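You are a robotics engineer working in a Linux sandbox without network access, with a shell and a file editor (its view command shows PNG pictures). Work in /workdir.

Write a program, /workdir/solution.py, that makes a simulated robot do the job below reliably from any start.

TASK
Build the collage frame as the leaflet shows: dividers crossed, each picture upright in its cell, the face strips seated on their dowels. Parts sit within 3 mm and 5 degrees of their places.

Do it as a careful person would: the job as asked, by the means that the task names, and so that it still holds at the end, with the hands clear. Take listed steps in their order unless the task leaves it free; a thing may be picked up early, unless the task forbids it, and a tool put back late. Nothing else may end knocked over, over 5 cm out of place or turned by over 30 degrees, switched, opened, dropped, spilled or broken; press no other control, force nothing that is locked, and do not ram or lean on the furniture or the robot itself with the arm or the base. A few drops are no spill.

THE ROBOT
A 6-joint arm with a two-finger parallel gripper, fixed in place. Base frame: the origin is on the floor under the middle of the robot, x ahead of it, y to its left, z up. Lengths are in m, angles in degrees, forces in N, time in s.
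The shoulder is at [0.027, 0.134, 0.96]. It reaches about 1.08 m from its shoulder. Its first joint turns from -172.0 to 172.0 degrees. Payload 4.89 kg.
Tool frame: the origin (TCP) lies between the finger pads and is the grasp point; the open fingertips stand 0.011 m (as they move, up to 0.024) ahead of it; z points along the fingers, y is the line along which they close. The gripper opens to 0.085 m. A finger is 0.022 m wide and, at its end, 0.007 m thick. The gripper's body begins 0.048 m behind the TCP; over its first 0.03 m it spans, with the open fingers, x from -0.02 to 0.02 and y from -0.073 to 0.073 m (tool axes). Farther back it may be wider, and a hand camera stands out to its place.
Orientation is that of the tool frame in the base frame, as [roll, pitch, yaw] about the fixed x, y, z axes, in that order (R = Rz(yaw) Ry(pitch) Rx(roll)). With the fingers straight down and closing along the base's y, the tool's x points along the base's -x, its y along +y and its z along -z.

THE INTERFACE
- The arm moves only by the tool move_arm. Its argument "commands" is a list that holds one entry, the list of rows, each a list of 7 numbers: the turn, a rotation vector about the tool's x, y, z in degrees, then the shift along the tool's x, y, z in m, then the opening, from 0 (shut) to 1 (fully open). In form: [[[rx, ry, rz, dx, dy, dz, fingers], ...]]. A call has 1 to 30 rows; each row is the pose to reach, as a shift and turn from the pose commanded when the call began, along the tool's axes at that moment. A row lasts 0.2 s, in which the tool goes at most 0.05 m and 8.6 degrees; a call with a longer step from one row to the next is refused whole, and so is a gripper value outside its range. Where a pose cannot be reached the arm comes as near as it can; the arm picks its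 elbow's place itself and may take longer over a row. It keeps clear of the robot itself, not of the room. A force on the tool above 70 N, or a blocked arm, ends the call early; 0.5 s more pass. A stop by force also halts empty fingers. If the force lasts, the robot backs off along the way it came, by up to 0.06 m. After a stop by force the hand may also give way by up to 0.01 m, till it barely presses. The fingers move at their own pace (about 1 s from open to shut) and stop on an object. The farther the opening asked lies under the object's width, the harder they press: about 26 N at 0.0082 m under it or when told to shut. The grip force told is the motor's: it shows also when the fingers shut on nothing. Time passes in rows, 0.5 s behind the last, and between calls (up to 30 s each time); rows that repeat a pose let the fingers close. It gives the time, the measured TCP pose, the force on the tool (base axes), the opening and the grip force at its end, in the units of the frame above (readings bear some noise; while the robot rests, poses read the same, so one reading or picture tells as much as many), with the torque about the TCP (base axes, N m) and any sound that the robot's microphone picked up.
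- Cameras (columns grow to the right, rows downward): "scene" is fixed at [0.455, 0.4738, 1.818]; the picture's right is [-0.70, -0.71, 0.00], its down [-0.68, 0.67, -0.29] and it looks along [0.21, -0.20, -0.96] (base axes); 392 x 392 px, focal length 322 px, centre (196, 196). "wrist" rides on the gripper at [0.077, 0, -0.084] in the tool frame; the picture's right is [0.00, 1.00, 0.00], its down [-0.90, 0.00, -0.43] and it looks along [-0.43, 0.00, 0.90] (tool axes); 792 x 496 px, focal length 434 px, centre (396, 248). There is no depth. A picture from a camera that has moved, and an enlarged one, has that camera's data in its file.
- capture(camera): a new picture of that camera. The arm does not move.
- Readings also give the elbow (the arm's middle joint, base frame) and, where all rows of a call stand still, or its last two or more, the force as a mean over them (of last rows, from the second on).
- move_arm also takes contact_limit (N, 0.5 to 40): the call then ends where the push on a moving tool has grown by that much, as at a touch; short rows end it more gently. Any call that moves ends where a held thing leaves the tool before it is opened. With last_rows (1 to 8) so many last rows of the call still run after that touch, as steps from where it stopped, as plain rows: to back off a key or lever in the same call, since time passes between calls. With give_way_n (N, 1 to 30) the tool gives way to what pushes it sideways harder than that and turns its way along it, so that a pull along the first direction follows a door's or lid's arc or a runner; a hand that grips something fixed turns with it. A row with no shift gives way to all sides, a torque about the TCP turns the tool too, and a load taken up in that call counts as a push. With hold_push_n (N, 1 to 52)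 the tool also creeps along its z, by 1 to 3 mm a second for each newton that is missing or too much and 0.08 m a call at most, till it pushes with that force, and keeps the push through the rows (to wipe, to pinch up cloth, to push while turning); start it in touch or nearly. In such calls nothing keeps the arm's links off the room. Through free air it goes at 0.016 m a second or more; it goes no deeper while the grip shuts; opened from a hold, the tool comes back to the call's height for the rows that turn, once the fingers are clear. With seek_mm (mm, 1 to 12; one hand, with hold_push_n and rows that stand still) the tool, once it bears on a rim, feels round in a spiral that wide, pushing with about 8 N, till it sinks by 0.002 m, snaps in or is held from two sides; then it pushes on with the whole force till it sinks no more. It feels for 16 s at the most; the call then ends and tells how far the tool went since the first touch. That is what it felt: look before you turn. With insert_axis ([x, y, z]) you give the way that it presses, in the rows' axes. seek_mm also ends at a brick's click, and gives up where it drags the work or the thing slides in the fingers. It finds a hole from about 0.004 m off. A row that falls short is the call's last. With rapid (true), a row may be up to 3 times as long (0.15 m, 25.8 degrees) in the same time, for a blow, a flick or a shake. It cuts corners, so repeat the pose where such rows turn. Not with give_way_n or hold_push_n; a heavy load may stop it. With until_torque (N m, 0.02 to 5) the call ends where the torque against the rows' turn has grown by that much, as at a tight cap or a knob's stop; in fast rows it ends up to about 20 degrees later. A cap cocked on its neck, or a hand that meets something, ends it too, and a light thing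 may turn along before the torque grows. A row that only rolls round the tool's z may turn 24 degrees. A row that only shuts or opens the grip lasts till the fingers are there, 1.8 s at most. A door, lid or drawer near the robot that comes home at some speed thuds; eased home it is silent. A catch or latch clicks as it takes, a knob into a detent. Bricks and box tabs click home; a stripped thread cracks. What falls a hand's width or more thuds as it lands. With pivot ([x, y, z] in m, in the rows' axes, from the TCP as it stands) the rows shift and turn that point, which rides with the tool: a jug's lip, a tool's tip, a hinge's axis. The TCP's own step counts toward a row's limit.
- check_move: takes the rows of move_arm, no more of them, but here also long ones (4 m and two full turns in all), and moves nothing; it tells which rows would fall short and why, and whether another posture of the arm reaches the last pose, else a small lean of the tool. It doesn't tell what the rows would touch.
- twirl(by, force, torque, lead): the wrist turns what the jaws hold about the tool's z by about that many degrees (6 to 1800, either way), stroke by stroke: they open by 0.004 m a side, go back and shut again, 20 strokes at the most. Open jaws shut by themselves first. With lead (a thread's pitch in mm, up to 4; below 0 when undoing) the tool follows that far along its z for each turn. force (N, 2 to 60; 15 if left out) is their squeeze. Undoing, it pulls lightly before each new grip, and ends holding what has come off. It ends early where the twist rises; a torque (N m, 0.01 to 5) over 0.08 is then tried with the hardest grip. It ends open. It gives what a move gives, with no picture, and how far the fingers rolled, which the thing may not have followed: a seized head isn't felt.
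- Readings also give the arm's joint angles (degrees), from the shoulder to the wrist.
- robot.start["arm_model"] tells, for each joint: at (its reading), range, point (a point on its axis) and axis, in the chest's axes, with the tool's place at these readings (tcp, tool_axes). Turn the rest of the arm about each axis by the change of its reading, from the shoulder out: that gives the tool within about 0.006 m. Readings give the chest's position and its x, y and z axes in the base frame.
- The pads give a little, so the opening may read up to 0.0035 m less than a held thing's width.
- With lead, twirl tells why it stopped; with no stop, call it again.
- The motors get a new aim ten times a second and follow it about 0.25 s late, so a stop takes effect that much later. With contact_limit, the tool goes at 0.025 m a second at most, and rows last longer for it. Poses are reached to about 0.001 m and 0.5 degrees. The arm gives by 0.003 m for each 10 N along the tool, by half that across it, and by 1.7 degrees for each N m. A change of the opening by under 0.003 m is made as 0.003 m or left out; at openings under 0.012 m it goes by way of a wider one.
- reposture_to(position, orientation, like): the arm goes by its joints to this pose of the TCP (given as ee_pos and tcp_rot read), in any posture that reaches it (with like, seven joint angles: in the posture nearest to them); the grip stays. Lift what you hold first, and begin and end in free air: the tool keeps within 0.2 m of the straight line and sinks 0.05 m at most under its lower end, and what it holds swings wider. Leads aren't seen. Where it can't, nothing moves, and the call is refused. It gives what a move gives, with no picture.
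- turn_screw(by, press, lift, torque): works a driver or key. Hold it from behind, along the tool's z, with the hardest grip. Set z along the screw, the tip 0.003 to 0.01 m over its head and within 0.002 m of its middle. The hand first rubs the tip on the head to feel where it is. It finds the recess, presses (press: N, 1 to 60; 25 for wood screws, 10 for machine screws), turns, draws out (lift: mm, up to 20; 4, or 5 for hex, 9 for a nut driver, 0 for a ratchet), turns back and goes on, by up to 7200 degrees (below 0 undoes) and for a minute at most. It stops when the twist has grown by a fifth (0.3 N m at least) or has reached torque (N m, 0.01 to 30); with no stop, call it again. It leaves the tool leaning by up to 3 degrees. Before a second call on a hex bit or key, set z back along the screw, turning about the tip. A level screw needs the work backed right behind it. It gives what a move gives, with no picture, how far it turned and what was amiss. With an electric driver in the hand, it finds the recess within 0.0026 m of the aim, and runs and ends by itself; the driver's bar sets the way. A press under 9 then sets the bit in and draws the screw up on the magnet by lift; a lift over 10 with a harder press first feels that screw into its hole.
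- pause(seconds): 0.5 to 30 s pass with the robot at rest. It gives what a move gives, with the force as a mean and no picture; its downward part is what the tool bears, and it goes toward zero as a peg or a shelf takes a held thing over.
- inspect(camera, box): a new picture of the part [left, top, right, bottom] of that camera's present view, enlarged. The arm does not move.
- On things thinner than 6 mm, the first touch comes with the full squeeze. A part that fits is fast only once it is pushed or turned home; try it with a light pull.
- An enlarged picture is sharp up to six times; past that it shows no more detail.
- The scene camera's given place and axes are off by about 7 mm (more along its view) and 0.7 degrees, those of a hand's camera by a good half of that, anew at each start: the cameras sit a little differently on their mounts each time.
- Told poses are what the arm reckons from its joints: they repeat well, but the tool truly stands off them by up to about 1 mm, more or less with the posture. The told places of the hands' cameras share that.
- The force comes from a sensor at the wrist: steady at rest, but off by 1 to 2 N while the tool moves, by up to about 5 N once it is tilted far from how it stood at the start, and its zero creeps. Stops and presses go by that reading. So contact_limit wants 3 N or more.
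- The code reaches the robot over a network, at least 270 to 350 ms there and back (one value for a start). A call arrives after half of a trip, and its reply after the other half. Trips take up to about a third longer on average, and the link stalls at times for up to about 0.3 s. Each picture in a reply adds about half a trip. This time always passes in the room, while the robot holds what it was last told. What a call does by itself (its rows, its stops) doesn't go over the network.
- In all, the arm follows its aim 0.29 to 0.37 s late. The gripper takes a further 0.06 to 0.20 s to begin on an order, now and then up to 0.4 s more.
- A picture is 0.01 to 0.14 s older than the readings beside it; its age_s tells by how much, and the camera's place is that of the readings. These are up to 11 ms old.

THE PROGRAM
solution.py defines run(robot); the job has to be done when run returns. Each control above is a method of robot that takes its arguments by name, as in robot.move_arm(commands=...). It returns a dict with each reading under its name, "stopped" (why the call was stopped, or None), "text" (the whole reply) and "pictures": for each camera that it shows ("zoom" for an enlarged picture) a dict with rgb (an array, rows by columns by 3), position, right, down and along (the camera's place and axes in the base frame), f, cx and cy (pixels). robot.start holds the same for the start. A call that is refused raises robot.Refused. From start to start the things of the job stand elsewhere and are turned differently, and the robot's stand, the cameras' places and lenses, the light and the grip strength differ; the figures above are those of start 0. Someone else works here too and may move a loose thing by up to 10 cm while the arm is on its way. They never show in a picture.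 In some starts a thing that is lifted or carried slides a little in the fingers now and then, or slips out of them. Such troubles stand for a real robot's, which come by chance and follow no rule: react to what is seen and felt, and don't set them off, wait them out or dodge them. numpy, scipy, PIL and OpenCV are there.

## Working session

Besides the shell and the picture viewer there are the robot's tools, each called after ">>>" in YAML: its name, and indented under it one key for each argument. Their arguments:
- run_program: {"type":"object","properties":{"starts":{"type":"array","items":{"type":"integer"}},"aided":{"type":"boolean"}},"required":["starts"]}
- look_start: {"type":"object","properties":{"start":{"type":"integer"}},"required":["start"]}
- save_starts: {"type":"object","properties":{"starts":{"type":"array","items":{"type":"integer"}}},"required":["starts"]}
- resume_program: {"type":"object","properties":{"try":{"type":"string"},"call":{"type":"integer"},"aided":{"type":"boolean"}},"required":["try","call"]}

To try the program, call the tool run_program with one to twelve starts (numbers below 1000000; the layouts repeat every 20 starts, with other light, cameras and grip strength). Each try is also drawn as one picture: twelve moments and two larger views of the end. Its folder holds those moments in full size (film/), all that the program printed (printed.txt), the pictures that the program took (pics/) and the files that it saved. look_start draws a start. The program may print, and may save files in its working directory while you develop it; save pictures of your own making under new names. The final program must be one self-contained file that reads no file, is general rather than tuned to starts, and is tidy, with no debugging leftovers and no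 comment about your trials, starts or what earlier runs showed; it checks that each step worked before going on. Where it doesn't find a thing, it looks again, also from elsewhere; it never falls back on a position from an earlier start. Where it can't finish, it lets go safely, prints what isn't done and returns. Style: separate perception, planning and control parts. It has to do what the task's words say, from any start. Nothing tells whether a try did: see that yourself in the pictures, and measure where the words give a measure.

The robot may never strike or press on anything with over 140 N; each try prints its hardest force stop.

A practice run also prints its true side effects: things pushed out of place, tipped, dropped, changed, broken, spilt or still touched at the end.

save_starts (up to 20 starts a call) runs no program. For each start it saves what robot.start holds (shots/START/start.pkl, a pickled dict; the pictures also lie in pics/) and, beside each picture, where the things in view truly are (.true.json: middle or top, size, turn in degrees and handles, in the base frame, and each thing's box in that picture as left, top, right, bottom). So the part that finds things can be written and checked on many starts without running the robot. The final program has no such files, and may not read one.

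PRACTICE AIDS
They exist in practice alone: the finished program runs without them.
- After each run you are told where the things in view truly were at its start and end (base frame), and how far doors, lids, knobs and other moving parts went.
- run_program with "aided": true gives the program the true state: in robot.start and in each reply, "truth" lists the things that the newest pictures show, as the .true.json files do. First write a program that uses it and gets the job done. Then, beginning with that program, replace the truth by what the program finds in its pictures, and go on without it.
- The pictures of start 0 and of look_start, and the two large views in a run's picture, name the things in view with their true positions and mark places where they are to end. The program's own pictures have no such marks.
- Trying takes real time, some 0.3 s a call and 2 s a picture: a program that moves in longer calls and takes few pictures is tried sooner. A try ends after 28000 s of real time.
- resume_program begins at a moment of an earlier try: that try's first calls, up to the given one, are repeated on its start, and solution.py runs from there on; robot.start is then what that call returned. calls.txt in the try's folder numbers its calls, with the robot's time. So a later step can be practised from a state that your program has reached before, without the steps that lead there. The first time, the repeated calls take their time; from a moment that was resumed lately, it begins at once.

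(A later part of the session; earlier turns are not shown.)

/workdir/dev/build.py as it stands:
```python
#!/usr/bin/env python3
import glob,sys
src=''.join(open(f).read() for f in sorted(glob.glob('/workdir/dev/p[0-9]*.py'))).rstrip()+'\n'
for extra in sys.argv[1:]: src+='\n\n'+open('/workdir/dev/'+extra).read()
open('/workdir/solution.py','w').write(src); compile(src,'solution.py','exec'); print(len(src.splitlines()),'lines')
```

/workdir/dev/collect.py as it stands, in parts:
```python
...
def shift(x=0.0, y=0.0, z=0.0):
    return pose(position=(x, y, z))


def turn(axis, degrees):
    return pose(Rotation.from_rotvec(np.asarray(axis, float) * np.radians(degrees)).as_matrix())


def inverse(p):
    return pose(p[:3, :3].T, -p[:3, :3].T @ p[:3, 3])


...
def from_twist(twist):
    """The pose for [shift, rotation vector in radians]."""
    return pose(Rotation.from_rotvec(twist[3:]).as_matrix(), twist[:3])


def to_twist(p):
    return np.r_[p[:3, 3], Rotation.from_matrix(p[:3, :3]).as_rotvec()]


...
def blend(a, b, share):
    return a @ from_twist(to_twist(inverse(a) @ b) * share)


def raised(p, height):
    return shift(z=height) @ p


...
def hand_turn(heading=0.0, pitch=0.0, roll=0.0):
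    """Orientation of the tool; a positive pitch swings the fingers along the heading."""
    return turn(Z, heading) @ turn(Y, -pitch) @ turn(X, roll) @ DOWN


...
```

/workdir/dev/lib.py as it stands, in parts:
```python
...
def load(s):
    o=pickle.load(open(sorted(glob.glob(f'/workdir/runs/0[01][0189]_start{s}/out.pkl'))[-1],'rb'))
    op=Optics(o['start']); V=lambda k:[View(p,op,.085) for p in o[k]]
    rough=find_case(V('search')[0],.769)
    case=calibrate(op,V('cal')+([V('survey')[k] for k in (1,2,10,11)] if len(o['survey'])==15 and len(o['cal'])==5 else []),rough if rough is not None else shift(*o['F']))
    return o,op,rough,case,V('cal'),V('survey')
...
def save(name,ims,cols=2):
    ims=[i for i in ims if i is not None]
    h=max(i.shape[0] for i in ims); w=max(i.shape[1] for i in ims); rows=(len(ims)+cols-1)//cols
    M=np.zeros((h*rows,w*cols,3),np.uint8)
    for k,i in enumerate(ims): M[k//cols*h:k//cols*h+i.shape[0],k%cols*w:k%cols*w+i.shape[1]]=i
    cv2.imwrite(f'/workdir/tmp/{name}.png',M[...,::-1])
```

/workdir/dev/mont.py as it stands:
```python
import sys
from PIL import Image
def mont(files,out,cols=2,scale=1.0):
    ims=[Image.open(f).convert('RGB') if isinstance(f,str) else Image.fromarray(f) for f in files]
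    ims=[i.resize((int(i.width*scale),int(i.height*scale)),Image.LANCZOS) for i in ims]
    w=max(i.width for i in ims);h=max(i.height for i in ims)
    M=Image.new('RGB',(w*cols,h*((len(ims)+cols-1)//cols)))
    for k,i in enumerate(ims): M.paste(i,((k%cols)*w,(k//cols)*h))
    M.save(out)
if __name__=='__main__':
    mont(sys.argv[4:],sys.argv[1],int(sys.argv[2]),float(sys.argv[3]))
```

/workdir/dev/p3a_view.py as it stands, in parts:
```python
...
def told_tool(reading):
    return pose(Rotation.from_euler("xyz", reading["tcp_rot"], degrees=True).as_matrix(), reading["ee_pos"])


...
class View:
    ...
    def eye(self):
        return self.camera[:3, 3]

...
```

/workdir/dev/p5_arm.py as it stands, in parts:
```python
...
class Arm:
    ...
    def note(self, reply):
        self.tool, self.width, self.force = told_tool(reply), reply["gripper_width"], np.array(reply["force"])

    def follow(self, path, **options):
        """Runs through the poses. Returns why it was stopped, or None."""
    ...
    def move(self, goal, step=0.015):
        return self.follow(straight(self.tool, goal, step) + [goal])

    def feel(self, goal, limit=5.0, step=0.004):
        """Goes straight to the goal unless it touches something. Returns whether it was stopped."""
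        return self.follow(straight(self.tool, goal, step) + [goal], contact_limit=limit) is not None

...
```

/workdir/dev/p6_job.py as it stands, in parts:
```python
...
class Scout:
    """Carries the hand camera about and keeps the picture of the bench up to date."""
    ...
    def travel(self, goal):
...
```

>>> run_program:
  starts: [7]
  aided: true

```text
start 7: the program ran to its end; ended at 134 s after 83 calls; force stops 0; side effects: none; picture: runs/013_start7/film.png
truly, at the start (base frame, m): long divider middle [0.625, 0.118, 0.756], turned -90.0 degrees; long divider middle [0.585, 0.118, 0.756], turned -90.0 degrees; short divider middle [0.615, 0.398, 0.756], turned -90.0 degrees; short divider middle [0.58, 0.398, 0.756], turned -90.0 degrees; picture block middle [0.711, -0.163, 0.758], turned 6.0 degrees; picture block middle [0.89, -0.21, 0.758], turned 139.0 degrees; picture block middle [0.809, -0.058, 0.758], turned -127.0 degrees; picture block middle [0.56, -0.255, 0.757], turned 139.0 degrees; picture block middle [0.688, -0.267, 0.758], turned -84.0 degrees; picture block middle [0.801, -0.16, 0.758], turned -138.0 degrees; picture block middle [0.576, -0.11, 0.758], turned -74.0 degrees; picture block middle [0.888, -0.066, 0.758], turned -92.0 degrees; picture block middle [0.834, -0.309, 0.758], turned 154.0 degrees; long face strip middle [0.765, 0.306, 0.764], turned 0.0 degrees; short face strip middle [0.765, 0.374, 0.764], turned 0.0 degrees; long face strip middle [0.771, 0.54, 0.764], turned 11.0 degrees
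truly, at the end (base frame, m): long divider middle [0.625, 0.118, 0.756], turned -90.0 degrees; long divider middle [0.585, 0.118, 0.756], turned -90.0 degrees; short divider middle [0.615, 0.398, 0.756], turned -90.0 degrees; short divider middle [0.58, 0.398, 0.756], turned -90.0 degrees; picture block middle [0.89, -0.21, 0.758], turned 139.0 degrees; picture block middle [0.809, -0.058, 0.758], turned -127.0 degrees; picture block middle [0.688, -0.267, 0.758], turned -84.0 degrees; picture block middle [0.801, -0.16, 0.758], turned -138.0 degrees; picture block middle [0.576, -0.11, 0.758], turned -74.0 degrees; picture block middle [0.888, -0.066, 0.758], turned -92.0 degrees; picture block middle [0.834, -0.309, 0.758], turned 154.0 degrees; long face strip middle [0.765, 0.306, 0.764], turned 0.0 degrees; short face strip middle [0.765, 0.374, 0.764], turned 0.0 degrees; long face strip middle [0.771, 0.54, 0.764], turned 11.0 degrees; short face strip middle [0.765, 0.442, 0.764], turned 0.0 degrees; collage case middle [0.775, 0.118, 0.759], turned -90.0 degrees
hold
   x  -0.2  -0.2  -0.2  -0.2  -0.2  -0.2
   y   0.3   0.3   0.3   0.3   0.3   0.3
   z   0.0   0.0   0.0   0.0   0.0   0.0
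y+.2
   x  -0.2   0.7   0.7   0.7   0.7   0.7  -0.1  -0.1  -0.1   0.6
   y   0.1   0.7   0.4   0.2   0.0  -0.2   0.4   0.2  -0.1   0.4
   z   0.0   0.2   0.2   0.2   0.2   0.2   0.2   0.2   0.2   0.0
y-.2
   x   0.6   0.6  -0.4  -0.4  -0.4   0.6   0.6   0.6   0.6   0.0
   y   0.6   0.8   0.3   0.6   0.8   0.2   0.4   0.7   0.8   0.3
   z   0.0   0.0   0.1   0.1   0.1   0.1   0.1   0.1   0.1   0.2
x+.2
   x  -0.2  -0.5   0.7   0.5   0.3   0.1  -0.1  -0.3  -0.5   0.8
   y   0.4   0.4   0.2   0.2   0.2   0.2   0.2   0.2   0.2   0.3
   z   0.2   0.2   0.2   0.2   0.2   0.2   0.2   0.2   0.2   0.2
x-.2
   x   1.0   0.2   0.4   0.6   0.8   1.0   1.2   0.2   0.4   0.6
   y   0.3   0.4   0.4   0.4   0.4   0.4   0.4   0.3   0.3   0.3
   z   0.2   0.1   0.1   0.1   0.1   0.1   0.1  -0.1  -0.1  -0.1
z-2
   x   0.7   0.7   0.8   0.7   0.6   0.7   0.8   0.7   0.7   0.8
   y   0.1   0.1   0.4   0.3   0.2   0.3   0.2   0.1   0.2   0.3
   z  -0.2  -0.0   0.1  -0.2  -0.0  -0.1  -0.1  -0.0  -0.1  -0.1
z+10-10
   x   0.8   0.4   0.6   0.4   0.6   0.1   0.6   0.7   0.5   0.8
   y   0.3   0.6   0.6   0.6   0.5   0.3   0.3   0.3  -0.0  -0.0
   z   0.1  -0.2  -0.3  -0.5  -0.4  -0.6  -0.9  -0.8  -0.3  -0.3
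z-1 limit
   x   0.6   0.6   0.6   0.5   0.6   0.5   0.4   0.6
   y   0.2   0.1   0.2  -0.0   0.1   0.2   0.1   0.1
   z  -0.2  -0.4  -0.3  -0.3  -0.3  -0.4  -0.4  -0.3
z+10-10 limit
   x   0.7   0.2  -0.1  -0.1   0.3  -0.1  -0.1  -0.2
   y  -0.0   0.2   0.2   0.2   0.3   0.5   0.3   0.5
   z   0.1  -0.4   0.1  -0.1  -0.5  -0.3  -0.0  -0.4
```

```bash
cd /workdir
cat > dev/d_exp.py <<'E'
def run(robot):
    sc=Scout(robot); a=sc.arm
    for xy,h in (((0.76,0.13),90),((0.62,0.25),0),((0.84,0.05),-90),((0.70,0.2),160)):
      for gain in (1,.6):
        goal=shift(*xy,0.84)@hand_turn(h,0)
        sc.travel(raised(shift(0.02,0.01)@goal,.03)); a.move(raised(goal,.016)); E=[]
        for k in range(7,-1,-1):
            g=raised(goal,k*.002); here=raised(goal,a.tool[2,3]-goal[2,3])
            aim=raised(blend(a.tool,here,1 if k>5 else gain),g[2,3]-a.tool[2,3])
            a.follow([aim,aim],contact_limit=6)
            E.append(np.r_[(a.tool-g)[:3,3]*1e3,np.degrees(to_twist(inverse(g)@a.tool)[3:])])
        a.feel(raised(a.tool,-.014),step=.002); g=raised(goal,-.014)
        E.append(np.r_[(a.tool-g)[:3,3]*1e3,np.degrees(to_twist(inverse(g)@a.tool)[3:])])
        E=np.array(E); print(xy,h,gain)
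        for c in (0,1,5): print('  ','xyzrpw'[c],' '.join('%5.1f'%v for v in E[:,c]))
E
python3 dev/build.py d_exp.py
```

```text
1685 lines
```

>>> run_program:
  starts: [7]
  aided: true

```text
start 7: the program ran to its end; ended at 151 s after 89 calls; force stops 0; side effects: none; picture: runs/014_start7/film.png
truly, at the start (base frame, m): long divider middle [0.625, 0.118, 0.756], turned -90.0 degrees; long divider middle [0.585, 0.118, 0.756], turned -90.0 degrees; short divider middle [0.615, 0.398, 0.756], turned -90.0 degrees; short divider middle [0.58, 0.398, 0.756], turned -90.0 degrees; picture block middle [0.711, -0.163, 0.758], turned 6.0 degrees; picture block middle [0.89, -0.21, 0.758], turned 139.0 degrees; picture block middle [0.809, -0.058, 0.758], turned -127.0 degrees; picture block middle [0.56, -0.255, 0.757], turned 139.0 degrees; picture block middle [0.688, -0.267, 0.758], turned -84.0 degrees; picture block middle [0.801, -0.16, 0.758], turned -138.0 degrees; picture block middle [0.576, -0.11, 0.758], turned -74.0 degrees; picture block middle [0.888, -0.066, 0.758], turned -92.0 degrees; picture block middle [0.834, -0.309, 0.758], turned 154.0 degrees; long face strip middle [0.765, 0.306, 0.764], turned 0.0 degrees; short face strip middle [0.765, 0.374, 0.764], turned 0.0 degrees; long face strip middle [0.771, 0.54, 0.764], turned 11.0 degrees
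truly, at the end (base frame, m): long divider middle [0.625, 0.118, 0.756], turned -90.0 degrees; long divider middle [0.585, 0.118, 0.756], turned -90.0 degrees; short divider middle [0.615, 0.398, 0.756], turned -90.0 degrees; short divider middle [0.58, 0.398, 0.756], turned -90.0 degrees; picture block middle [0.711, -0.163, 0.758], turned 6.0 degrees; picture block middle [0.89, -0.21, 0.758], turned 139.0 degrees; picture block middle [0.809, -0.058, 0.758], turned -127.0 degrees; picture block middle [0.56, -0.255, 0.757], turned 139.0 degrees; picture block middle [0.688, -0.267, 0.758], turned -84.0 degrees; picture block middle [0.801, -0.16, 0.758], turned -138.0 degrees; picture block middle [0.888, -0.066, 0.758], turned -92.0 degrees; picture block middle [0.834, -0.309, 0.758], turned 154.0 degrees; long face strip middle [0.765, 0.306, 0.764], turned 0.0 degrees; short face strip middle [0.765, 0.374, 0.764], turned 0.0 degrees; long face strip middle [0.771, 0.54, 0.764], turned 11.0 degrees; short face strip middle [0.765, 0.442, 0.764], turned 0.0 degrees
(0.76, 0.13) 90 1
   x   0.1  -0.5   0.6  -0.6   0.3   0.2  -0.7   0.4   0.0
   y   0.5  -0.2  -0.3   0.1  -0.7   0.9   0.2  -0.6  -0.6
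   w  -0.0  -0.0  -0.0  -0.0  -0.0  -0.0  -0.0  -0.0  -0.0
(0.76, 0.13) 90 0.6
   x  -0.2   0.6   0.4  -0.2  -0.3  -0.3   0.2   0.2   0.0
   y  -0.3   0.2  -0.1   0.8  -0.3  -0.4   0.0   0.0   0.0
   w  -0.0  -0.0  -0.0  -0.0  -0.0  -0.0  -0.0  -0.0  -0.0
(0.62, 0.25) 0 1
   x  -0.2   0.0  -0.5   1.0  -0.4   0.2   0.1   0.2   0.1
   y  -0.2   0.7  -0.2  -0.2  -0.2   0.5  -0.8   0.6   0.6
   w  -0.2   0.3  -0.2  -0.2   0.3  -0.2   0.3  -0.2  -0.2
(0.62, 0.25) 0 0.6
   x   0.3  -0.2  -0.4   0.3   0.0  -0.2  -0.1  -0.2   0.1
   y  -0.2   0.4   0.4  -0.1  -0.1   0.0  -0.1   0.0   0.1
   w   0.1  -0.4   0.1   0.1   0.1  -0.2  -0.2   0.1   0.1
(0.84, 0.05) -90 1
   x   0.6  -0.1  -0.1  -0.1  -0.1  -0.2   0.4  -0.1  -0.2
   y   0.6  -0.1   0.0  -0.3  -0.3  -0.2   0.3  -0.4  -0.1
   w   0.0  -0.0   0.0  -0.0   0.0   0.0   0.0  -0.0  -0.0
(0.84, 0.05) -90 0.6
   x   0.0  -0.1   0.1   0.0   0.0   0.2  -0.5  -0.2  -0.1
   y   0.3   0.2   0.1   0.2   0.0   0.2  -0.4  -0.3   0.0
   w   0.0   0.0   0.0   0.0   0.0   0.0   0.0  -0.0  -0.0
(0.7, 0.2) 160 1
   x  -0.5   0.3   0.3  -0.5  -0.1   0.0  -0.1   0.7   0.8
   y  -0.7   0.3   0.2  -0.7  -0.1   0.1   0.0   0.2   0.1
   w  -0.4   0.1   0.1   0.1   0.1  -0.4   0.1   0.1   0.1
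(0.7, 0.2) 160 0.6
   x  -0.3  -0.3   0.4  -0.5   0.1   1.1  -0.2  -0.1   0.2
   y   0.2   0.2  -0.6   0.1   0.6  -0.4  -0.2  -0.6  -0.4
   w  -0.4   0.1   0.1   0.1   0.1   0.1   0.1   0.1   0.1
```

```bash
cd /workdir && cat > dev/d_exp.py <<'E'
def run(robot):
    sc=Scout(robot); a=sc.arm
    goal=shift(0.66,0.22,0.85)@hand_turn(20,0)
    sc.travel(goal); cmd=[np.eye(4)]; p0=a.tool.copy()
    def go(ts,**k):
        P=[from_twist(np.array(t)*[1e-3,1e-3,1e-3,np.pi/180,np.pi/180,np.pi/180]) for t in ts]
        T=[to_twist(inverse(cmd[0])@p) for p in P]; cmd[0]=P[-1]
        r=robot.move_arm(commands=[[[*np.degrees(t[3:]),*t[:3],1.0] for t in T]],**k)
        e=to_twist(inverse(p0@cmd[0])@told_tool(r)); return np.r_[e[:3]*1e3,np.degrees(e[3:])]
    def show(name,E):
        E=np.array(E); print(name)
        for c in range(6): print('  ','xyzrpw'[c],' '.join('%5.1f'%v for v in E[:,c]))
    O=np.zeros(6); A=np.array([3,3,-6,2,2,2.]); rng=np.random.default_rng(0)
    show('same 1 row',[go([A,A,A,O,O]) for _ in range(8)])
    R=[np.r_[rng.uniform(-1,1,3),rng.uniform(-.5,.5,3)] for _ in range(10)]
    show('random goals 1 row',[go([r+A,r+A,r+A,r,r]) for r in R])
    B=np.array([8,8,-8,4,4,4.])
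    show('random goals big row',[go([r+B,r+B,r+B,r,r]) for r in R])
    show('x ramp with z steps',[go([[.2*k,0,2*(k%2),0,0,0]]*2) for k in range(14)])
    show('yaw ramp',[go([[0,0,0,0,0,.1*k]]*2) for k in range(14)])
    show('z ramp',[go([[0,0,.2*k,0,0,0]]*2) for k in range(14)])
E
python3 dev/build.py d_exp.py
```

```text
1691 lines
```

>>> run_program:
  starts: [7]
  aided: true

```text
start 7: the program ran to its end; ended at 118 s after 71 calls; force stops 0; side effects: none; picture: runs/015_start7/film.png
truly, at the start (base frame, m): long divider middle [0.625, 0.118, 0.756], turned -90.0 degrees; long divider middle [0.585, 0.118, 0.756], turned -90.0 degrees; short divider middle [0.615, 0.398, 0.756], turned -90.0 degrees; short divider middle [0.58, 0.398, 0.756], turned -90.0 degrees; picture block middle [0.711, -0.163, 0.758], turned 6.0 degrees; picture block middle [0.89, -0.21, 0.758], turned 139.0 degrees; picture block middle [0.809, -0.058, 0.758], turned -127.0 degrees; picture block middle [0.56, -0.255, 0.757], turned 139.0 degrees; picture block middle [0.688, -0.267, 0.758], turned -84.0 degrees; picture block middle [0.801, -0.16, 0.758], turned -138.0 degrees; picture block middle [0.576, -0.11, 0.758], turned -74.0 degrees; picture block middle [0.888, -0.066, 0.758], turned -92.0 degrees; picture block middle [0.834, -0.309, 0.758], turned 154.0 degrees; long face strip middle [0.765, 0.306, 0.764], turned 0.0 degrees; short face strip middle [0.765, 0.374, 0.764], turned 0.0 degrees; long face strip middle [0.771, 0.54, 0.764], turned 11.0 degrees
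truly, at the end (base frame, m): long divider middle [0.625, 0.118, 0.756], turned -90.0 degrees; long divider middle [0.585, 0.118, 0.756], turned -90.0 degrees; short divider middle [0.615, 0.398, 0.756], turned -90.0 degrees; short divider middle [0.58, 0.398, 0.756], turned -90.0 degrees; picture block middle [0.711, -0.163, 0.758], turned 6.0 degrees; picture block middle [0.89, -0.21, 0.758], turned 139.0 degrees; picture block middle [0.809, -0.058, 0.758], turned -127.0 degrees; picture block middle [0.56, -0.255, 0.757], turned 139.0 degrees; picture block middle [0.688, -0.267, 0.758], turned -84.0 degrees; picture block middle [0.801, -0.16, 0.758], turned -138.0 degrees; picture block middle [0.888, -0.066, 0.758], turned -92.0 degrees; picture block middle [0.834, -0.309, 0.758], turned 154.0 degrees; long face strip middle [0.765, 0.306, 0.764], turned 0.0 degrees; short face strip middle [0.765, 0.374, 0.764], turned 0.0 degrees; long face strip middle [0.771, 0.54, 0.764], turned 11.0 degrees; short face strip middle [0.765, 0.442, 0.764], turned 0.0 degrees
 -0.0  -0.0   0.1  -0.0  -0.2  -0.1  -0.0
random goals 1 row
   x   0.6   0.5   0.6   0.3   0.4   0.5   0.3   0.5   0.5  -0.0
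   y   0.4   0.2   0.3   0.0  -0.2  -0.1   0.6   0.5  -0.0   0.2
   z  -0.8  -0.7  -0.4  -0.8  -0.9  -0.8  -0.6  -0.6  -0.8  -1.0
   r   0.4   0.3   0.4   0.6   0.4   0.4   0.2   0.5   0.3   0.3
   p  -0.2  -0.0  -0.4  -0.2  -0.2  -0.2   0.0  -0.1  -0.2   0.2
   w  -0.1  -0.1  -0.0   0.3   0.1   0.3   0.3  -0.0  -0.1  -0.1
random goals big row
   x   0.3   0.7   0.1   0.6   0.4   0.2   0.4   0.3  -0.2   0.5
   y  -0.1  -0.5  -0.1   0.5  -0.2   0.4  -0.3   0.2   0.4   0.5
   z  -1.1  -0.8  -0.8  -0.2  -0.8  -0.8  -0.7  -0.3  -0.8  -0.6
   r   0.2   0.5   0.4   0.3   0.5   0.4   0.4   0.2   0.4   0.6
   p  -0.2  -0.2  -0.2  -0.2  -0.2  -0.2  -0.4  -0.1  -0.1  -0.1
   w  -0.1   0.1   0.3  -0.0   0.1  -0.1  -0.1   0.1  -0.2   0.1
x ramp with z steps
   x   0.2   0.3   0.1   0.5   0.5   0.2  -0.1   0.8   0.4   0.3   0.2   0.2  -0.2   0.7
   y  -0.2   0.2   0.2  -0.0  -0.1  -0.0  -0.1  -0.7  -0.3  -0.5   0.1   0.0   0.2  -0.2
   z  -0.7   0.0  -0.1  -0.2  -0.4  -0.2  -0.4  -0.3  -0.6  -0.3  -0.4  -0.5  -0.4  -0.3
   r   0.5   0.5   0.5   0.5   0.5   0.5   0.5   0.5   0.5   0.5   0.5   0.5   0.5   0.5
   p  -0.2  -0.2  -0.2  -0.2  -0.2  -0.2  -0.2  -0.2  -0.2  -0.2  -0.2  -0.2  -0.2  -0.2
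   w  -0.3  -0.3  -0.3  -0.3  -0.3  -0.3  -0.3  -0.3  -0.3  -0.3  -0.3  -0.3  -0.3  -0.3
yaw ramp
   x   0.1   0.1   0.1   0.1   0.1   0.1   0.1   0.1   0.1   0.1   0.1   0.1   0.1   0.1
   y  -0.1  -0.1  -0.1  -0.1  -0.1  -0.1  -0.1  -0.1  -0.1  -0.1  -0.1  -0.1  -0.1  -0.1
   z  -0.4  -0.5  -0.5  -0.5  -0.5  -0.5  -0.5  -0.5  -0.5  -0.5  -0.5  -0.5  -0.5  -0.5
   r   0.5   0.5   0.5   0.5   0.5   0.5   0.5   0.5   0.5   0.5   0.5   0.5   0.5   0.5
   p  -0.2  -0.2  -0.2  -0.2  -0.2  -0.2  -0.2  -0.2  -0.2  -0.2  -0.2  -0.2  -0.2  -0.2
   w  -0.3   0.1  -0.0  -0.1  -0.2  -0.3   0.1  -0.0  -0.1  -0.2  -0.3   0.1  -0.0  -0.1
z ramp
   x   0.1   0.1   0.1   0.3   0.2   0.3   0.2   0.2  -0.0  -0.1  -0.1  -0.1  -0.1   0.1
   y  -0.1  -0.1  -0.1   0.0  -0.0   0.0  -0.0  -0.0   0.1   0.1   0.1   0.1   0.1   0.1
   z  -0.5  -0.7  -0.9   0.0  -0.2  -0.4  -0.6  -0.8   0.1  -0.2  -0.4  -0.6  -0.8   0.1
   r   0.5   0.5   0.5   0.5   0.5   0.5   0.5   0.5   0.5   0.5   0.5   0.5   0.5   0.5
   p  -0.2  -0.2  -0.2  -0.2  -0.2  -0.2  -0.2  -0.2  -0.2  -0.2  -0.2  -0.2  -0.2  -0.2
   w   0.2   0.2   0.2   0.2   0.2   0.2   0.2   0.2   0.2   0.2   0.2   0.2   0.2   0.2
```

```bash
cd /workdir
cat > dev/d_exp.py <<'E'
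import pickle
def run(robot):
    sc=Scout(robot); a=sc.arm; rng=np.random.default_rng(0); out=[]
    for xy,h,pitch in (((0.66,0.22),0,0),((0.66,0.22),20,0),((0.66,0.22),90,0),((0.66,-0.25),0,0),((0.76,0.1),0,25)):
        sc.travel(shift(*xy,0.87)@hand_turn(h,pitch)); cmd=np.eye(4); seg=[(cmd,a.tool.copy())]
        for k in range(50):
            t=np.r_[rng.uniform(-1.5e-3,1.5e-3,3),0,0,0] if k<26 else np.r_[0,0,0,np.radians(rng.uniform(-.8,.8,3))] if k<49 else np.zeros(6)
            P=from_twist(t); T=to_twist(inverse(cmd)@P); cmd=P
            r=robot.move_arm(commands=[[[*np.degrees(T[3:]),*T[:3],1.0]]*2]); a.note(r); seg.append((cmd,a.tool.copy()))
        out.append(seg)
    pickle.dump(out,open('q.pkl','wb'))
E
python3 dev/build.py d_exp.py
```

```text
1681 lines
```

>>> run_program:
  starts: [7]
  aided: true

```text
start 7: the program ran to its end; ended at 366 s after 255 calls; force stops 0; side effects: none; picture: runs/016_start7/film.png
truly, at the start (base frame, m): long divider middle [0.625, 0.118, 0.756], turned -90.0 degrees; long divider middle [0.585, 0.118, 0.756], turned -90.0 degrees; short divider middle [0.615, 0.398, 0.756], turned -90.0 degrees; short divider middle [0.58, 0.398, 0.756], turned -90.0 degrees; picture block middle [0.711, -0.163, 0.758], turned 6.0 degrees; picture block middle [0.89, -0.21, 0.758], turned 139.0 degrees; picture block middle [0.809, -0.058, 0.758], turned -127.0 degrees; picture block middle [0.56, -0.255, 0.757], turned 139.0 degrees; picture block middle [0.688, -0.267, 0.758], turned -84.0 degrees; picture block middle [0.801, -0.16, 0.758], turned -138.0 degrees; picture block middle [0.576, -0.11, 0.758], turned -74.0 degrees; picture block middle [0.888, -0.066, 0.758], turned -92.0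 degrees; picture block middle [0.834, -0.309, 0.758], turned 154.0 degrees; long face strip middle [0.765, 0.306, 0.764], turned 0.0 degrees; short face strip middle [0.765, 0.374, 0.764], turned 0.0 degrees; long face strip middle [0.771, 0.54, 0.764], turned 11.0 degrees
truly, at the end (base frame, m): long divider middle [0.625, 0.118, 0.756], turned -90.0 degrees; long divider middle [0.585, 0.118, 0.756], turned -90.0 degrees; short divider middle [0.615, 0.398, 0.756], turned -90.0 degrees; short divider middle [0.58, 0.398, 0.756], turned -90.0 degrees; picture block middle [0.711, -0.163, 0.758], turned 6.0 degrees; picture block middle [0.89, -0.21, 0.758], turned 139.0 degrees; picture block middle [0.809, -0.058, 0.758], turned -127.0 degrees; picture block middle [0.56, -0.255, 0.757], turned 139.0 degrees; picture block middle [0.688, -0.267, 0.758], turned -84.0 degrees; picture block middle [0.801, -0.16, 0.758], turned -138.0 degrees; picture block middle [0.888, -0.066, 0.758], turned -92.0 degrees; picture block middle [0.834, -0.309, 0.758], turned 154.0 degrees; long face strip middle [0.765, 0.306, 0.764], turned 0.0 degrees; short face strip middle [0.765, 0.374, 0.764], turned 0.0 degrees; long face strip middle [0.771, 0.54, 0.764], turned 11.0 degrees; short face strip middle [0.765, 0.442, 0.764], turned 0.0 degrees
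```

```bash
cd /workdir && cat > /tmp/a.py <<'E'
exec(open('/workdir/dev/lib.py').read())
Q=pickle.load(open(glob.glob('runs/016*/q.pkl')[0],'rb'))
ims=[]
for seg in Q:
    p0=seg[0][1]
    P=np.array([(t-p0)[:3,3]*1e3 for c,t in seg[:27]]); C=np.array([((p0@c)-p0)[:3,3]*1e3 for c,t in seg[:27]])
    Rv=np.array([np.degrees(to_twist(t@inverse(p0))[3:]) for c,t in seg[26:]]); Cv=np.array([np.degrees(to_twist(p0@c@inverse(p0))[3:]) for c,t in seg[26:]])
    for A,B,s,ax in ((P,C,60,(0,1)),(P,C,60,(0,2)),(Rv,Cv,120,(0,1)),(Rv,Cv,120,(0,2))):
        im=np.full((300,300,3),255,np.uint8); cv2.rectangle(im,(0,0),(299,299),(0,0,0))
        for a,b in zip(A,B):
            f=lambda v:(int(150+s*v[ax[0]]),int(150-s*v[ax[1]]))
            cv2.line(im,f(a),f(b),(190,190,190)); cv2.circle(im,f(a),3,(255,0,0),-1)
        ims.append(im)
save('a',ims,4)
E
python3 /tmp/a.py
```

```text
(no output)
```

View /workdir/tmp/a.png

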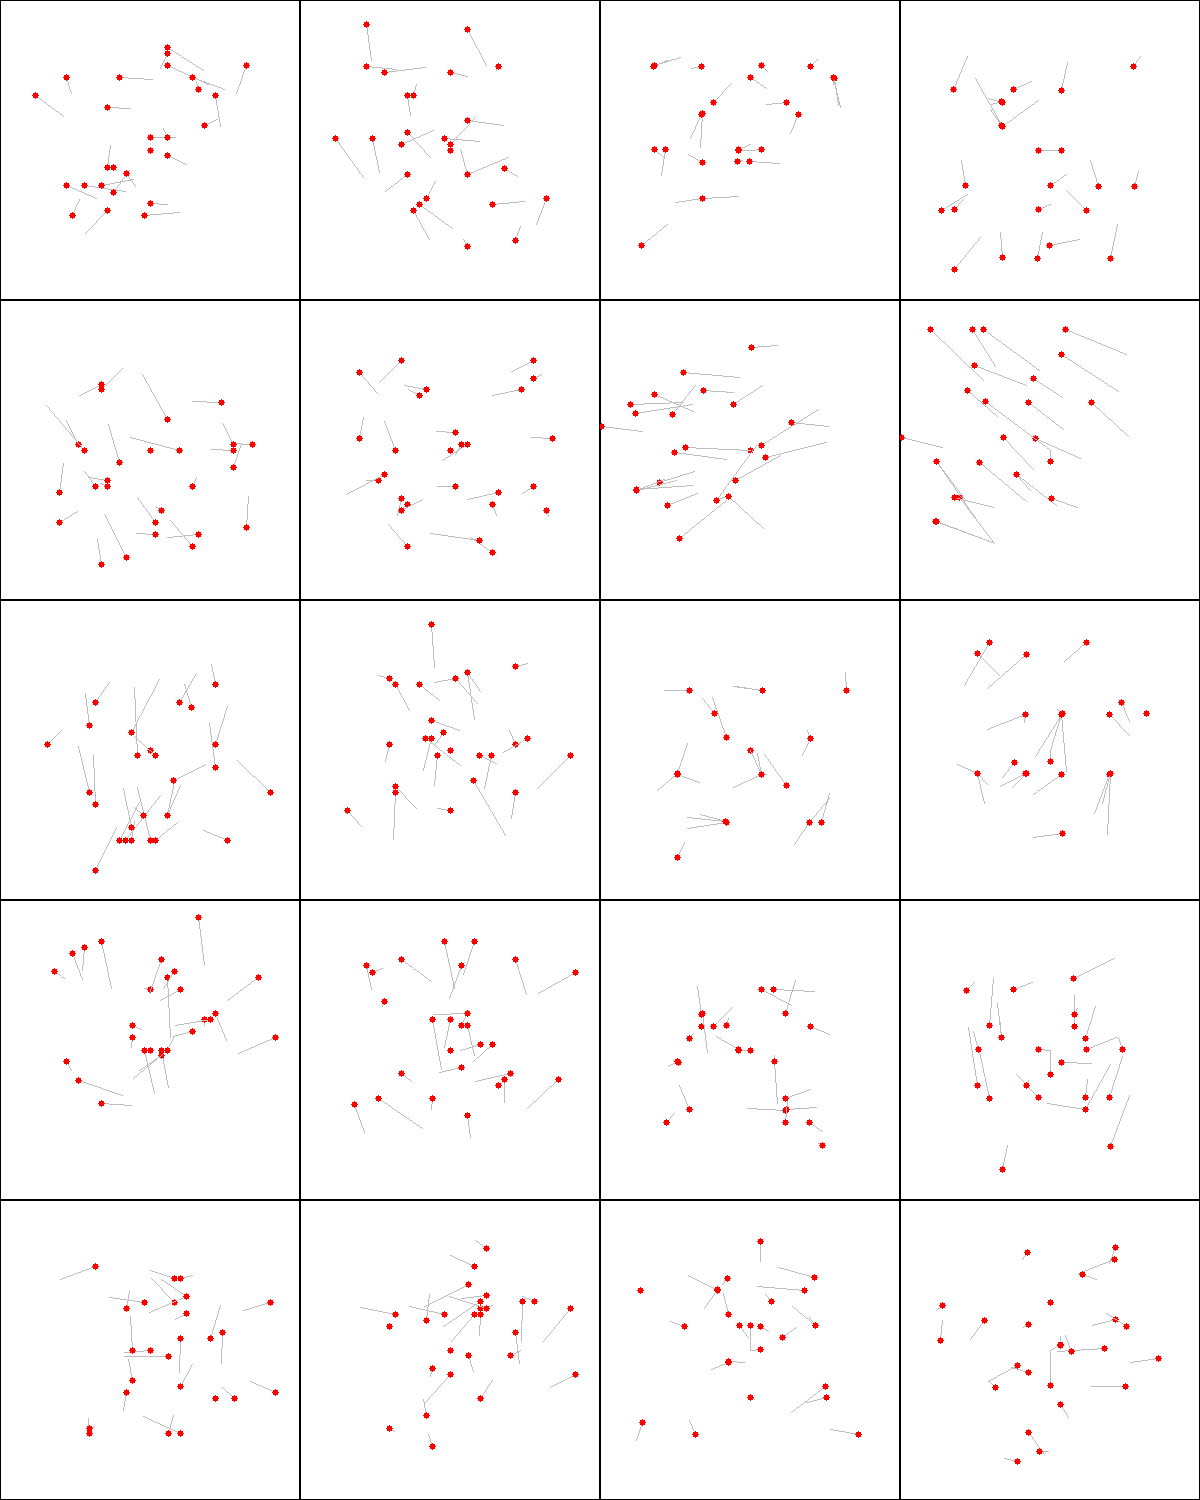

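```bash
cd /workdir && cat > /tmp/a.py <<'E'
exec(open('/workdir/dev/lib.py').read())
Q=pickle.load(open(glob.glob('runs/016*/q.pkl')[0],'rb'))
g=np.arange(-1.5,1.51,.05); K=np.array(list(itertools.product(g,g,g[g>-.01]))); K=K[(np.linalg.norm(K,axis=1)>.75)&(np.linalg.norm(K,axis=1)<1.3)]
for seg in Q:
    p0=seg[0][1]
    P=np.array([(t-p0)[:3,3]*1e3 for c,t in seg[:27]])
    Rv=np.array([np.degrees(to_twist(t@inverse(p0))[3:]) for c,t in seg[26:]])*2
    print('seg')
    for A in (P,Rv):
        for nm,D in (('abs',A),('inc',np.diff(A,axis=0))):
            S=np.exp(2j*np.pi*K@D.T).mean(1); S=np.abs(S) if nm=='abs' else S.real; out=[]
            for _ in range(3):
                i=S.argmax(); out.append(f'{K[i].round(2)} {S[i]:.2f}'); S[(np.linalg.norm(K-K[i],axis=1)<.4)|(np.linalg.norm(K+K[i],axis=1)<.4)]=0
            print('  ',nm,' | '.join(out))
seg=Q[0]
for c,t in seg[:14]+seg[26:40]: print((to_twist(c)*[1e3,1e3,1e3,57.3,57.3,57.3]).round(2),(to_twist(inverse(seg[0][1])@t)*[1e3,1e3,1e3,57.3,57.3,57.3]).round(1))
E
python3 /tmp/a.py
```

```text
seg
   abs [0.8  0.15 0.8 ] 0.56 | [ 0.75 -0.85  0.15] 0.54 | [ 0.85 -0.25  0.95] 0.51
   inc [ 0.05 -0.05  0.9 ] 0.61 | [-0.6  0.7  0. ] 0.59 | [0.7  0.65 0.05] 0.54
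   abs [-0.65  0.7   0.05] 0.66 | [-0.75 -0.65  0.05] 0.63 | [0.1  1.25 0.  ] 0.62
   inc [ 0.7  -0.75  0.  ] 0.78 | [0.7  0.6  0.05] 0.74 | [-0.05  0.    1.  ] 0.73
seg
   abs [ 0.55 -0.7   0.85] 0.56 | [-1.05 -0.2   0.35] 0.52 | [0.75 0.   0.2 ] 0.51
   inc [-0.7 -0.7  0. ] 0.62 | [-0.6   0.65  0.  ] 0.53 | [-0.05  0.05  1.05] 0.51
   abs [-0.7   0.6   0.05] 0.60 | [0.35 0.85 0.9 ] 0.55 | [0.8  0.65 0.  ] 0.54
   inc [0.   0.   1.05] 0.70 | [ 0.7 -0.7  0. ] 0.63 | [0.3  0.75 0.9 ] 0.59
seg
   abs [ 0.65 -0.7   0.  ] 0.63 | [-0.15 -0.8   0.95] 0.63 | [0.   0.05 0.95] 0.56
   inc [ 0.65 -0.75  0.  ] 0.67 | [0.05 0.05 1.  ] 0.65 | [-0.1  -0.8   0.95] 0.58
   abs [-0.7 -0.7  0. ] 0.94 | [0.   0.   0.95] 0.89 | [-0.65 -0.65  0.9 ] 0.76
   inc [0.7 0.7 0. ] 0.98 | [0. 0. 1.] 0.97 | [0.65 0.65 0.9 ] 0.78
seg
   abs [-0.55 -0.7   0.05] 0.58 | [ 0.6  -0.65  0.05] 0.55 | [-0.5  1.1  0.4] 0.53
   inc [-1.25  0.1   0.05] 0.61 | [-0.05  0.1   1.  ] 0.59 | [-0.65 -0.65  0.1 ] 0.56
   abs [-0.75 -0.65  0.05] 0.59 | [0.55 1.1  0.05] 0.56 | [-0.6   0.3   0.45] 0.55
   inc [-0.65  0.75  0.05] 0.66 | [-0.6 -0.6  0.9] 0.58 | [ 0.6 -0.6  0.9] 0.57
seg
   abs [-1.3  0.   0. ] 0.53 | [-0.05  1.25  0.15] 0.52 | [0.8  0.75 0.  ] 0.49
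   inc [-0.7  -0.75  0.  ] 0.72 | [0.   0.   0.95] 0.61 | [-0.65  0.75  0.05] 0.55
   abs [0.95 0.2  0.8 ] 0.60 | [ 0.8 -0.9  0. ] 0.54 | [-0.7   0.45  0.2 ] 0.52
   inc [-0.7  0.5  0.1] 0.66 | [ 0.65 -0.55  0.95] 0.61 | [-0.7 -0.7  0. ] 0.53
[0. 0. 0. 0. 0. 0.] [0. 0. 0. 0. 0. 0.]
[ 0.41 -0.69 -1.38  0.    0.    0.  ] [ 1.1 -0.6 -1.3  0.1  0.  -0. ]
[-1.45  0.94  1.24  0.    0.    0.  ] [-1.6  1.4  0.8  0.1  0.  -0. ]
[0.32 0.69 0.13 0.   0.   0.  ] [ 0.7  0.7 -0.3  0.1  0.  -0. ]
[ 1.31  0.95 -1.49  0.    0.    0.  ] [ 1.4  1.2 -2.1  0.1  0.  -0. ]
[ 1.07 -1.4   0.69  0.    0.    0.  ] [ 0.7 -1.   0.4  0.1  0.  -0. ]
[-0.97  1.09  0.12  0.    0.    0.  ] [-0.3  1.4  0.4  0.1  0.  -0. ]
[-0.6  -0.23 -1.42  0.    0.    0.  ] [-0.3 -0.1 -2.   0.1  0.  -0. ]
[-1.13  0.51  0.44  0.    0.    0.  ] [-0.9  0.4  0.3  0.1  0.  -0. ]
[ 0.35 -0.35  1.49  0.    0.    0.  ] [ 0.6 -0.7  1.   0.1  0.  -0. ]
[1.44 0.56 0.45 0.   0.   0.  ] [ 1.9  0.9 -0.2  0.1  0.  -0. ]
[ 0.57 -0.33 -1.09  0.    0.    0.  ] [ 0.6 -0.3 -0.9  0.1  0.  -0. ]
[ 0.66  0.08 -0.57  0.    0.    0.  ] [ 0.7 -0.3 -0.9  0.1  0.  -0. ]
[-0.04  1.17  1.3   0.    0.    0.  ] [ 0.5  1.2  0.9  0.1  0.  -0. ]
[-0.22  0.36  1.49  0.    0.    0.  ] [-0.3  0.2  1.6  0.1  0.  -0. ]
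[ 0.    0.    0.    0.72 -0.06  0.41] [ 0.4 -0.2 -0.5  0.8  0.   0.5]
[ 0.    0.    0.   -0.    0.05  0.46] [ 0.4 -0.1 -0.4  0.1 -0.   0.5]
[ 0.    0.    0.   -0.14  0.38  0.34] [ 0.4 -0.1 -0.4 -0.3  0.4  0.5]
[ 0.    0.    0.    0.69 -0.62  0.37] [ 0.5  0.  -0.4  0.9 -0.8  0.5]
[ 0.    0.    0.    0.68  0.75 -0.78] [ 0.2  0.  -0.3  0.8  0.7 -0.5]
[0.   0.   0.   0.58 0.77 0.73] [ 0.2  0.  -0.4  0.8  0.7  1. ]
[ 0.    0.    0.   -0.56  0.76  0.62] [ 0.3  0.2 -0.4 -0.5  0.7  0.9]
[ 0.    0.    0.    0.52 -0.03 -0.43] [ 0.5  0.1 -0.4  0.4 -0.1 -0.4]
[ 0.    0.    0.    0.48  0.68 -0.37] [ 0.3  0.  -0.4  0.4  0.7 -0.4]
[ 0.    0.    0.    0.06 -0.09  0.69] [ 0.6  0.2 -0.3  0.1 -0.1  0.9]
[ 0.    0.    0.   -0.74  0.37  0.18] [ 0.5  0.  -0.4 -0.7  0.6  0.3]
[ 0.    0.    0.   -0.75  0.35 -0.77] [ 0.5  0.  -0.4 -0.7  0.6 -0.7]
[0.   0.   0.   0.41 0.02 0.69] [ 0.6  0.1 -0.4  0.4  0.3  0.9]
```

```bash
cd /workdir && cat > /tmp/a.py <<'E'
exec(open('/workdir/dev/lib.py').read())
Q=pickle.load(open(glob.glob('runs/016*/q.pkl')[0],'rb'))
F=turn(Z,45)[:3,:3]; ims=[np.full((600,600,3),255,np.uint8) for _ in range(4)]
for im in ims:
    for k in range(-3,4): cv2.line(im,(0,300+90*k),(600,300+90*k),(200,200,200)); cv2.line(im,(300+90*k,0),(300+90*k,600),(200,200,200))
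for seg in Q:
    p0=seg[0][1]
    P=np.array([(t-p0)[:3,3]*1e3 for c,t in seg[:27]])@F; C=np.array([((p0@c)-p0)[:3,3]*1e3 for c,t in seg[:27]])@F
    Rv=np.array([np.degrees(to_twist(t@inverse(p0))[3:]) for c,t in seg[26:]])@F*2; Cv=np.array([np.degrees(to_twist(p0@c@inverse(p0))[3:]) for c,t in seg[26:]])@F*2
    for A,B,im,im2 in ((P,C,ims[0],ims[2]),(Rv,Cv,ims[1],ims[3])):
        A=A-(A-B).mean(0)
        for c,col in enumerate(((255,0,0),(0,160,0),(0,0,255))):
            for want,got,dc,res in zip(B[1:,c]-A[:-1,c],np.diff(A[:,c]),np.diff(B[:,c]),(A-B)[1:,c]):
                cv2.circle(im,(int(300+90*want),int(300-90*got)),2,col,-1)
                cv2.circle(im2,(int(300+90*dc),int(300-270*res)),2,col,-1)
save('a',ims,2)
E
python3 /tmp/a.py
```

```text
(no output)
```

View /workdir/tmp/a.png

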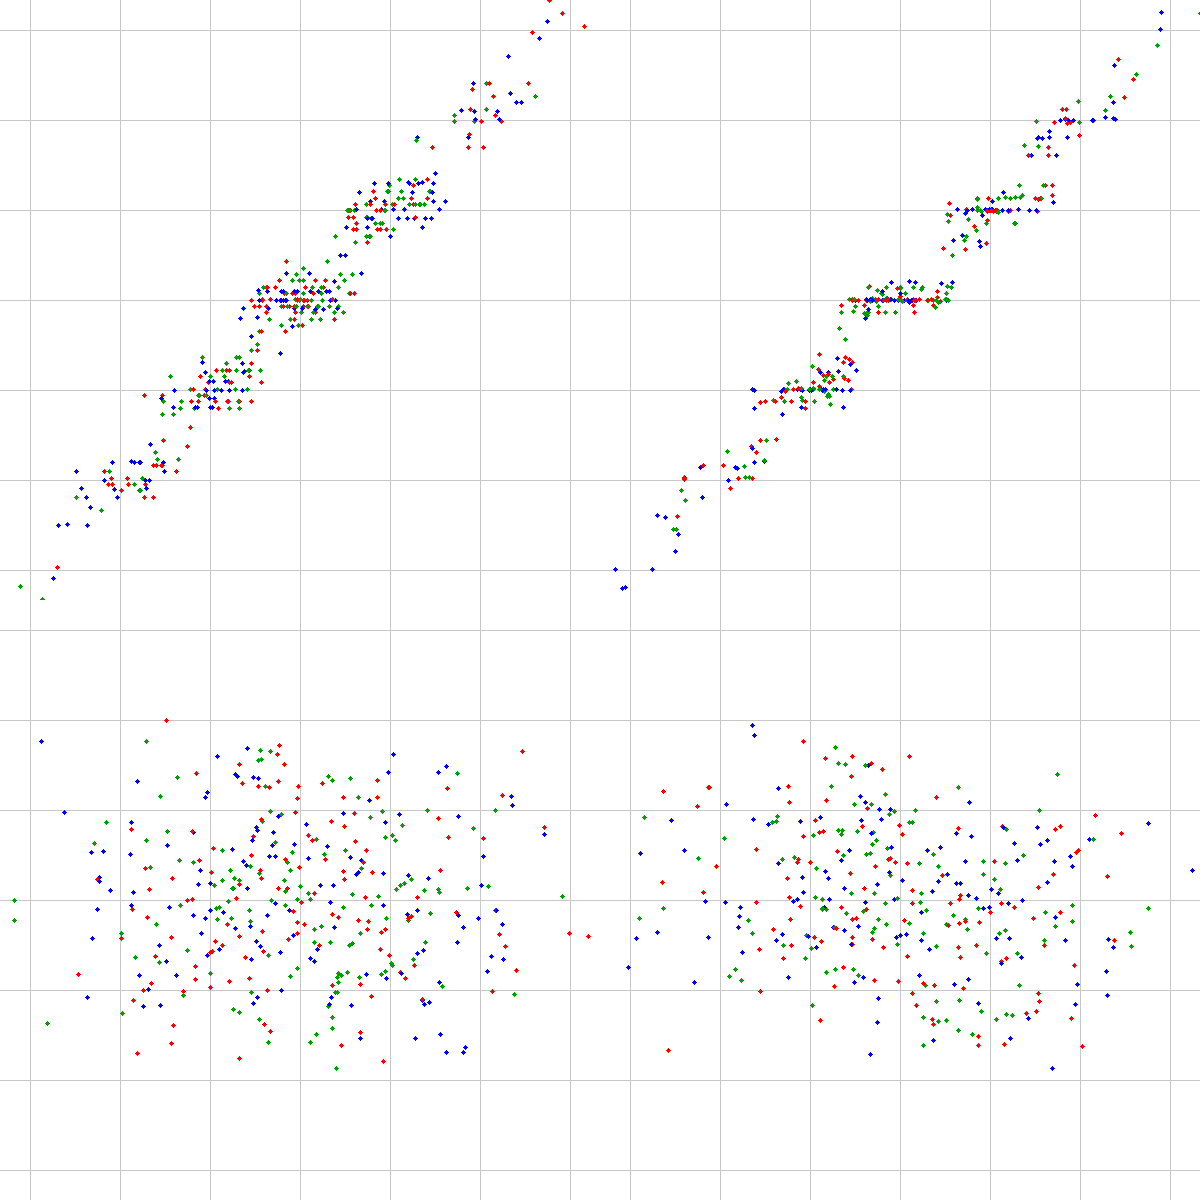

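```bash
cd /workdir && cat > dev/d_exp.py <<'E'
def run(robot):
    sc=Scout(robot); a=sc.arm; rng=np.random.default_rng(0)
    goal=shift(0.76,0.13,0.85)@hand_turn(90,0); sc.travel(goal)
    def err(g): return np.r_[(a.tool-g)[:3,3]*1e3,np.degrees(to_twist(a.tool@inverse(g))[3:])]
    def show(name,E):
        E=np.array(E); print(name)
        for c in range(6): print('  ','xyzrpw'[c],' '.join('%5.1f'%v for v in E[:,c]))
    E=[];F=[]
    for k in range(10):
        g=goal@from_twist(np.r_[rng.uniform(-2e-3,2e-3,3),np.radians(rng.uniform(-.6,.6,3))])
        try: r=robot.reposture_to(position=g[:3,3].tolist(),orientation=Rotation.from_matrix(g[:3,:3]).as_euler('xyz',degrees=True).tolist())
        except robot.Refused as e: print(e); continue
        a.note(r); E.append(err(g))
        if k==0: print(r['text'][:400])
        if k%2: a.feel(raised(a.tool,-.014),step=.002); F.append(err(raised(g,-.014)))
    show('reposture',E); show('then down',F)
    sc.travel(goal); E=[]
    for b in (2,2,2,2,2,-2,-2,-2,4,4,4):
        t=a.tool; C=lambda x,y:t@turn(X,x)@turn(Y,y)
        a.follow([C(0,0),C(3,0),C(3,0),C(3,b),C(3,b),C(0,b),C(0,b),C(0,0),C(0,0)]); E.append(err(goal))
    show('loops',E)
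E
python3 dev/build.py d_exp.py
```

```text
1691 lines
```

>>> run_program:
  starts: [7]
  aided: true

```text
start 7: the program ran to its end; ended at 62 s after 28 calls; force stops 0; side effects: none; picture: runs/017_start7/film.png
truly, at the start (base frame, m): long divider middle [0.625, 0.118, 0.756], turned -90.0 degrees; long divider middle [0.585, 0.118, 0.756], turned -90.0 degrees; short divider middle [0.615, 0.398, 0.756], turned -90.0 degrees; short divider middle [0.58, 0.398, 0.756], turned -90.0 degrees; picture block middle [0.711, -0.163, 0.758], turned 6.0 degrees; picture block middle [0.89, -0.21, 0.758], turned 139.0 degrees; picture block middle [0.809, -0.058, 0.758], turned -127.0 degrees; picture block middle [0.56, -0.255, 0.757], turned 139.0 degrees; picture block middle [0.688, -0.267, 0.758], turned -84.0 degrees; picture block middle [0.801, -0.16, 0.758], turned -138.0 degrees; picture block middle [0.576, -0.11, 0.758], turned -74.0 degrees; picture block middle [0.888, -0.066, 0.758], turned -92.0 degrees; picture block middle [0.834, -0.309, 0.758], turned 154.0 degrees; long face strip middle [0.765, 0.306, 0.764], turned 0.0 degrees; short face strip middle [0.765, 0.374, 0.764], turned 0.0 degrees; long face strip middle [0.771, 0.54, 0.764], turned 11.0 degrees
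truly, at the end (base frame, m): long divider middle [0.625, 0.118, 0.756], turned -90.0 degrees; long divider middle [0.585, 0.118, 0.756], turned -90.0 degrees; short divider middle [0.615, 0.398, 0.756], turned -90.0 degrees; short divider middle [0.58, 0.398, 0.756], turned -90.0 degrees; picture block middle [0.89, -0.21, 0.758], turned 139.0 degrees; picture block middle [0.809, -0.058, 0.758], turned -127.0 degrees; picture block middle [0.688, -0.267, 0.758], turned -84.0 degrees; picture block middle [0.801, -0.16, 0.758], turned -138.0 degrees; picture block middle [0.576, -0.11, 0.758], turned -74.0 degrees; picture block middle [0.888, -0.066, 0.758], turned -92.0 degrees; picture block middle [0.834, -0.309, 0.758], turned 154.0 degrees; long face strip middle [0.765, 0.306, 0.764], turned 0.0 degrees; short face strip middle [0.765, 0.374, 0.764], turned 0.0 degrees; long face strip middle [0.771, 0.54, 0.764], turned 11.0 degrees; short face strip middle [0.765, 0.442, 0.764], turned 0.0 degrees; collage case middle [0.775, 0.118, 0.759], turned -90.0 degrees
time_s: 5.5
ee_pos: [0.761, 0.1294, 0.8522]
tcp_rot: [179.5, -0.5, -90.4]
force: [-0.2, -0.4, 0.0]
torque: [0.04, 0.0, -0.02]
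gripper_width: 0.0853
finger_force: 0.1
joint angles: [-0.2, 38.5, 0.0, 81.9, 119.8, 90.5, -89.8]
elbow: [0.3242, 0.006, 1.293]
chest position: [-0.0, -0.0, 0.9601]
chest axes: [[1.0, 0.0, 0.0], [0.0, 1.0, 0.0], [0.0, 0.0, 1.0]]
reposture
   x   0.1  -0.3   0.0   0.1   0.0   0.1   0.4  -0.3  -0.1   0.2
   y  -0.1  -0.5  -0.6   0.5  -0.0   0.3  -0.1   0.5   0.0  -0.5
   z   0.4   0.2   0.1   0.2  -0.0  -0.4   0.1  -0.0  -0.5   0.3
   r  -0.1  -0.0   0.0  -0.2  -0.2   0.0   0.1  -0.0   0.1   0.1
   p  -0.1   0.0  -0.1  -0.2   0.1   0.2  -0.3  -0.0  -0.0  -0.1
   w   0.1  -0.1   0.0   0.2   0.2  -0.2  -0.2   0.1   0.1  -0.0
then down
   x  -0.3   0.5   0.3  -0.0   0.1
   y   0.3   0.4   0.4  -0.1  -0.6
   z  -0.1   0.2  -0.1  -0.1   0.0
   r  -0.0  -0.2   0.0  -0.0   0.1
   p   0.1  -0.2   0.2  -0.0  -0.1
   w  -0.1   0.2  -0.2   0.1   0.1
loops
   x   0.0   0.0   0.4  -0.3   0.2   0.2   0.1   0.3   0.2  -0.3  -0.2
   y   0.5   0.4   0.4   0.5   0.0   0.3   0.5   0.3   0.5   0.7   0.3
   z   0.1   0.5   0.5   0.1   0.3   0.3   0.1   0.1   0.0   0.0  -0.1
   r  -0.1  -0.1  -0.1   0.0  -0.3   0.0  -0.1   0.1   0.0  -0.2  -0.1
   p   0.2   0.2   0.2   0.2   0.3   0.2   0.2   0.1   0.2   0.2   0.4
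   w   0.1   0.1  -0.3  -0.2  -0.1  -0.2  -0.3   0.1  -0.2  -0.0  -0.2
```

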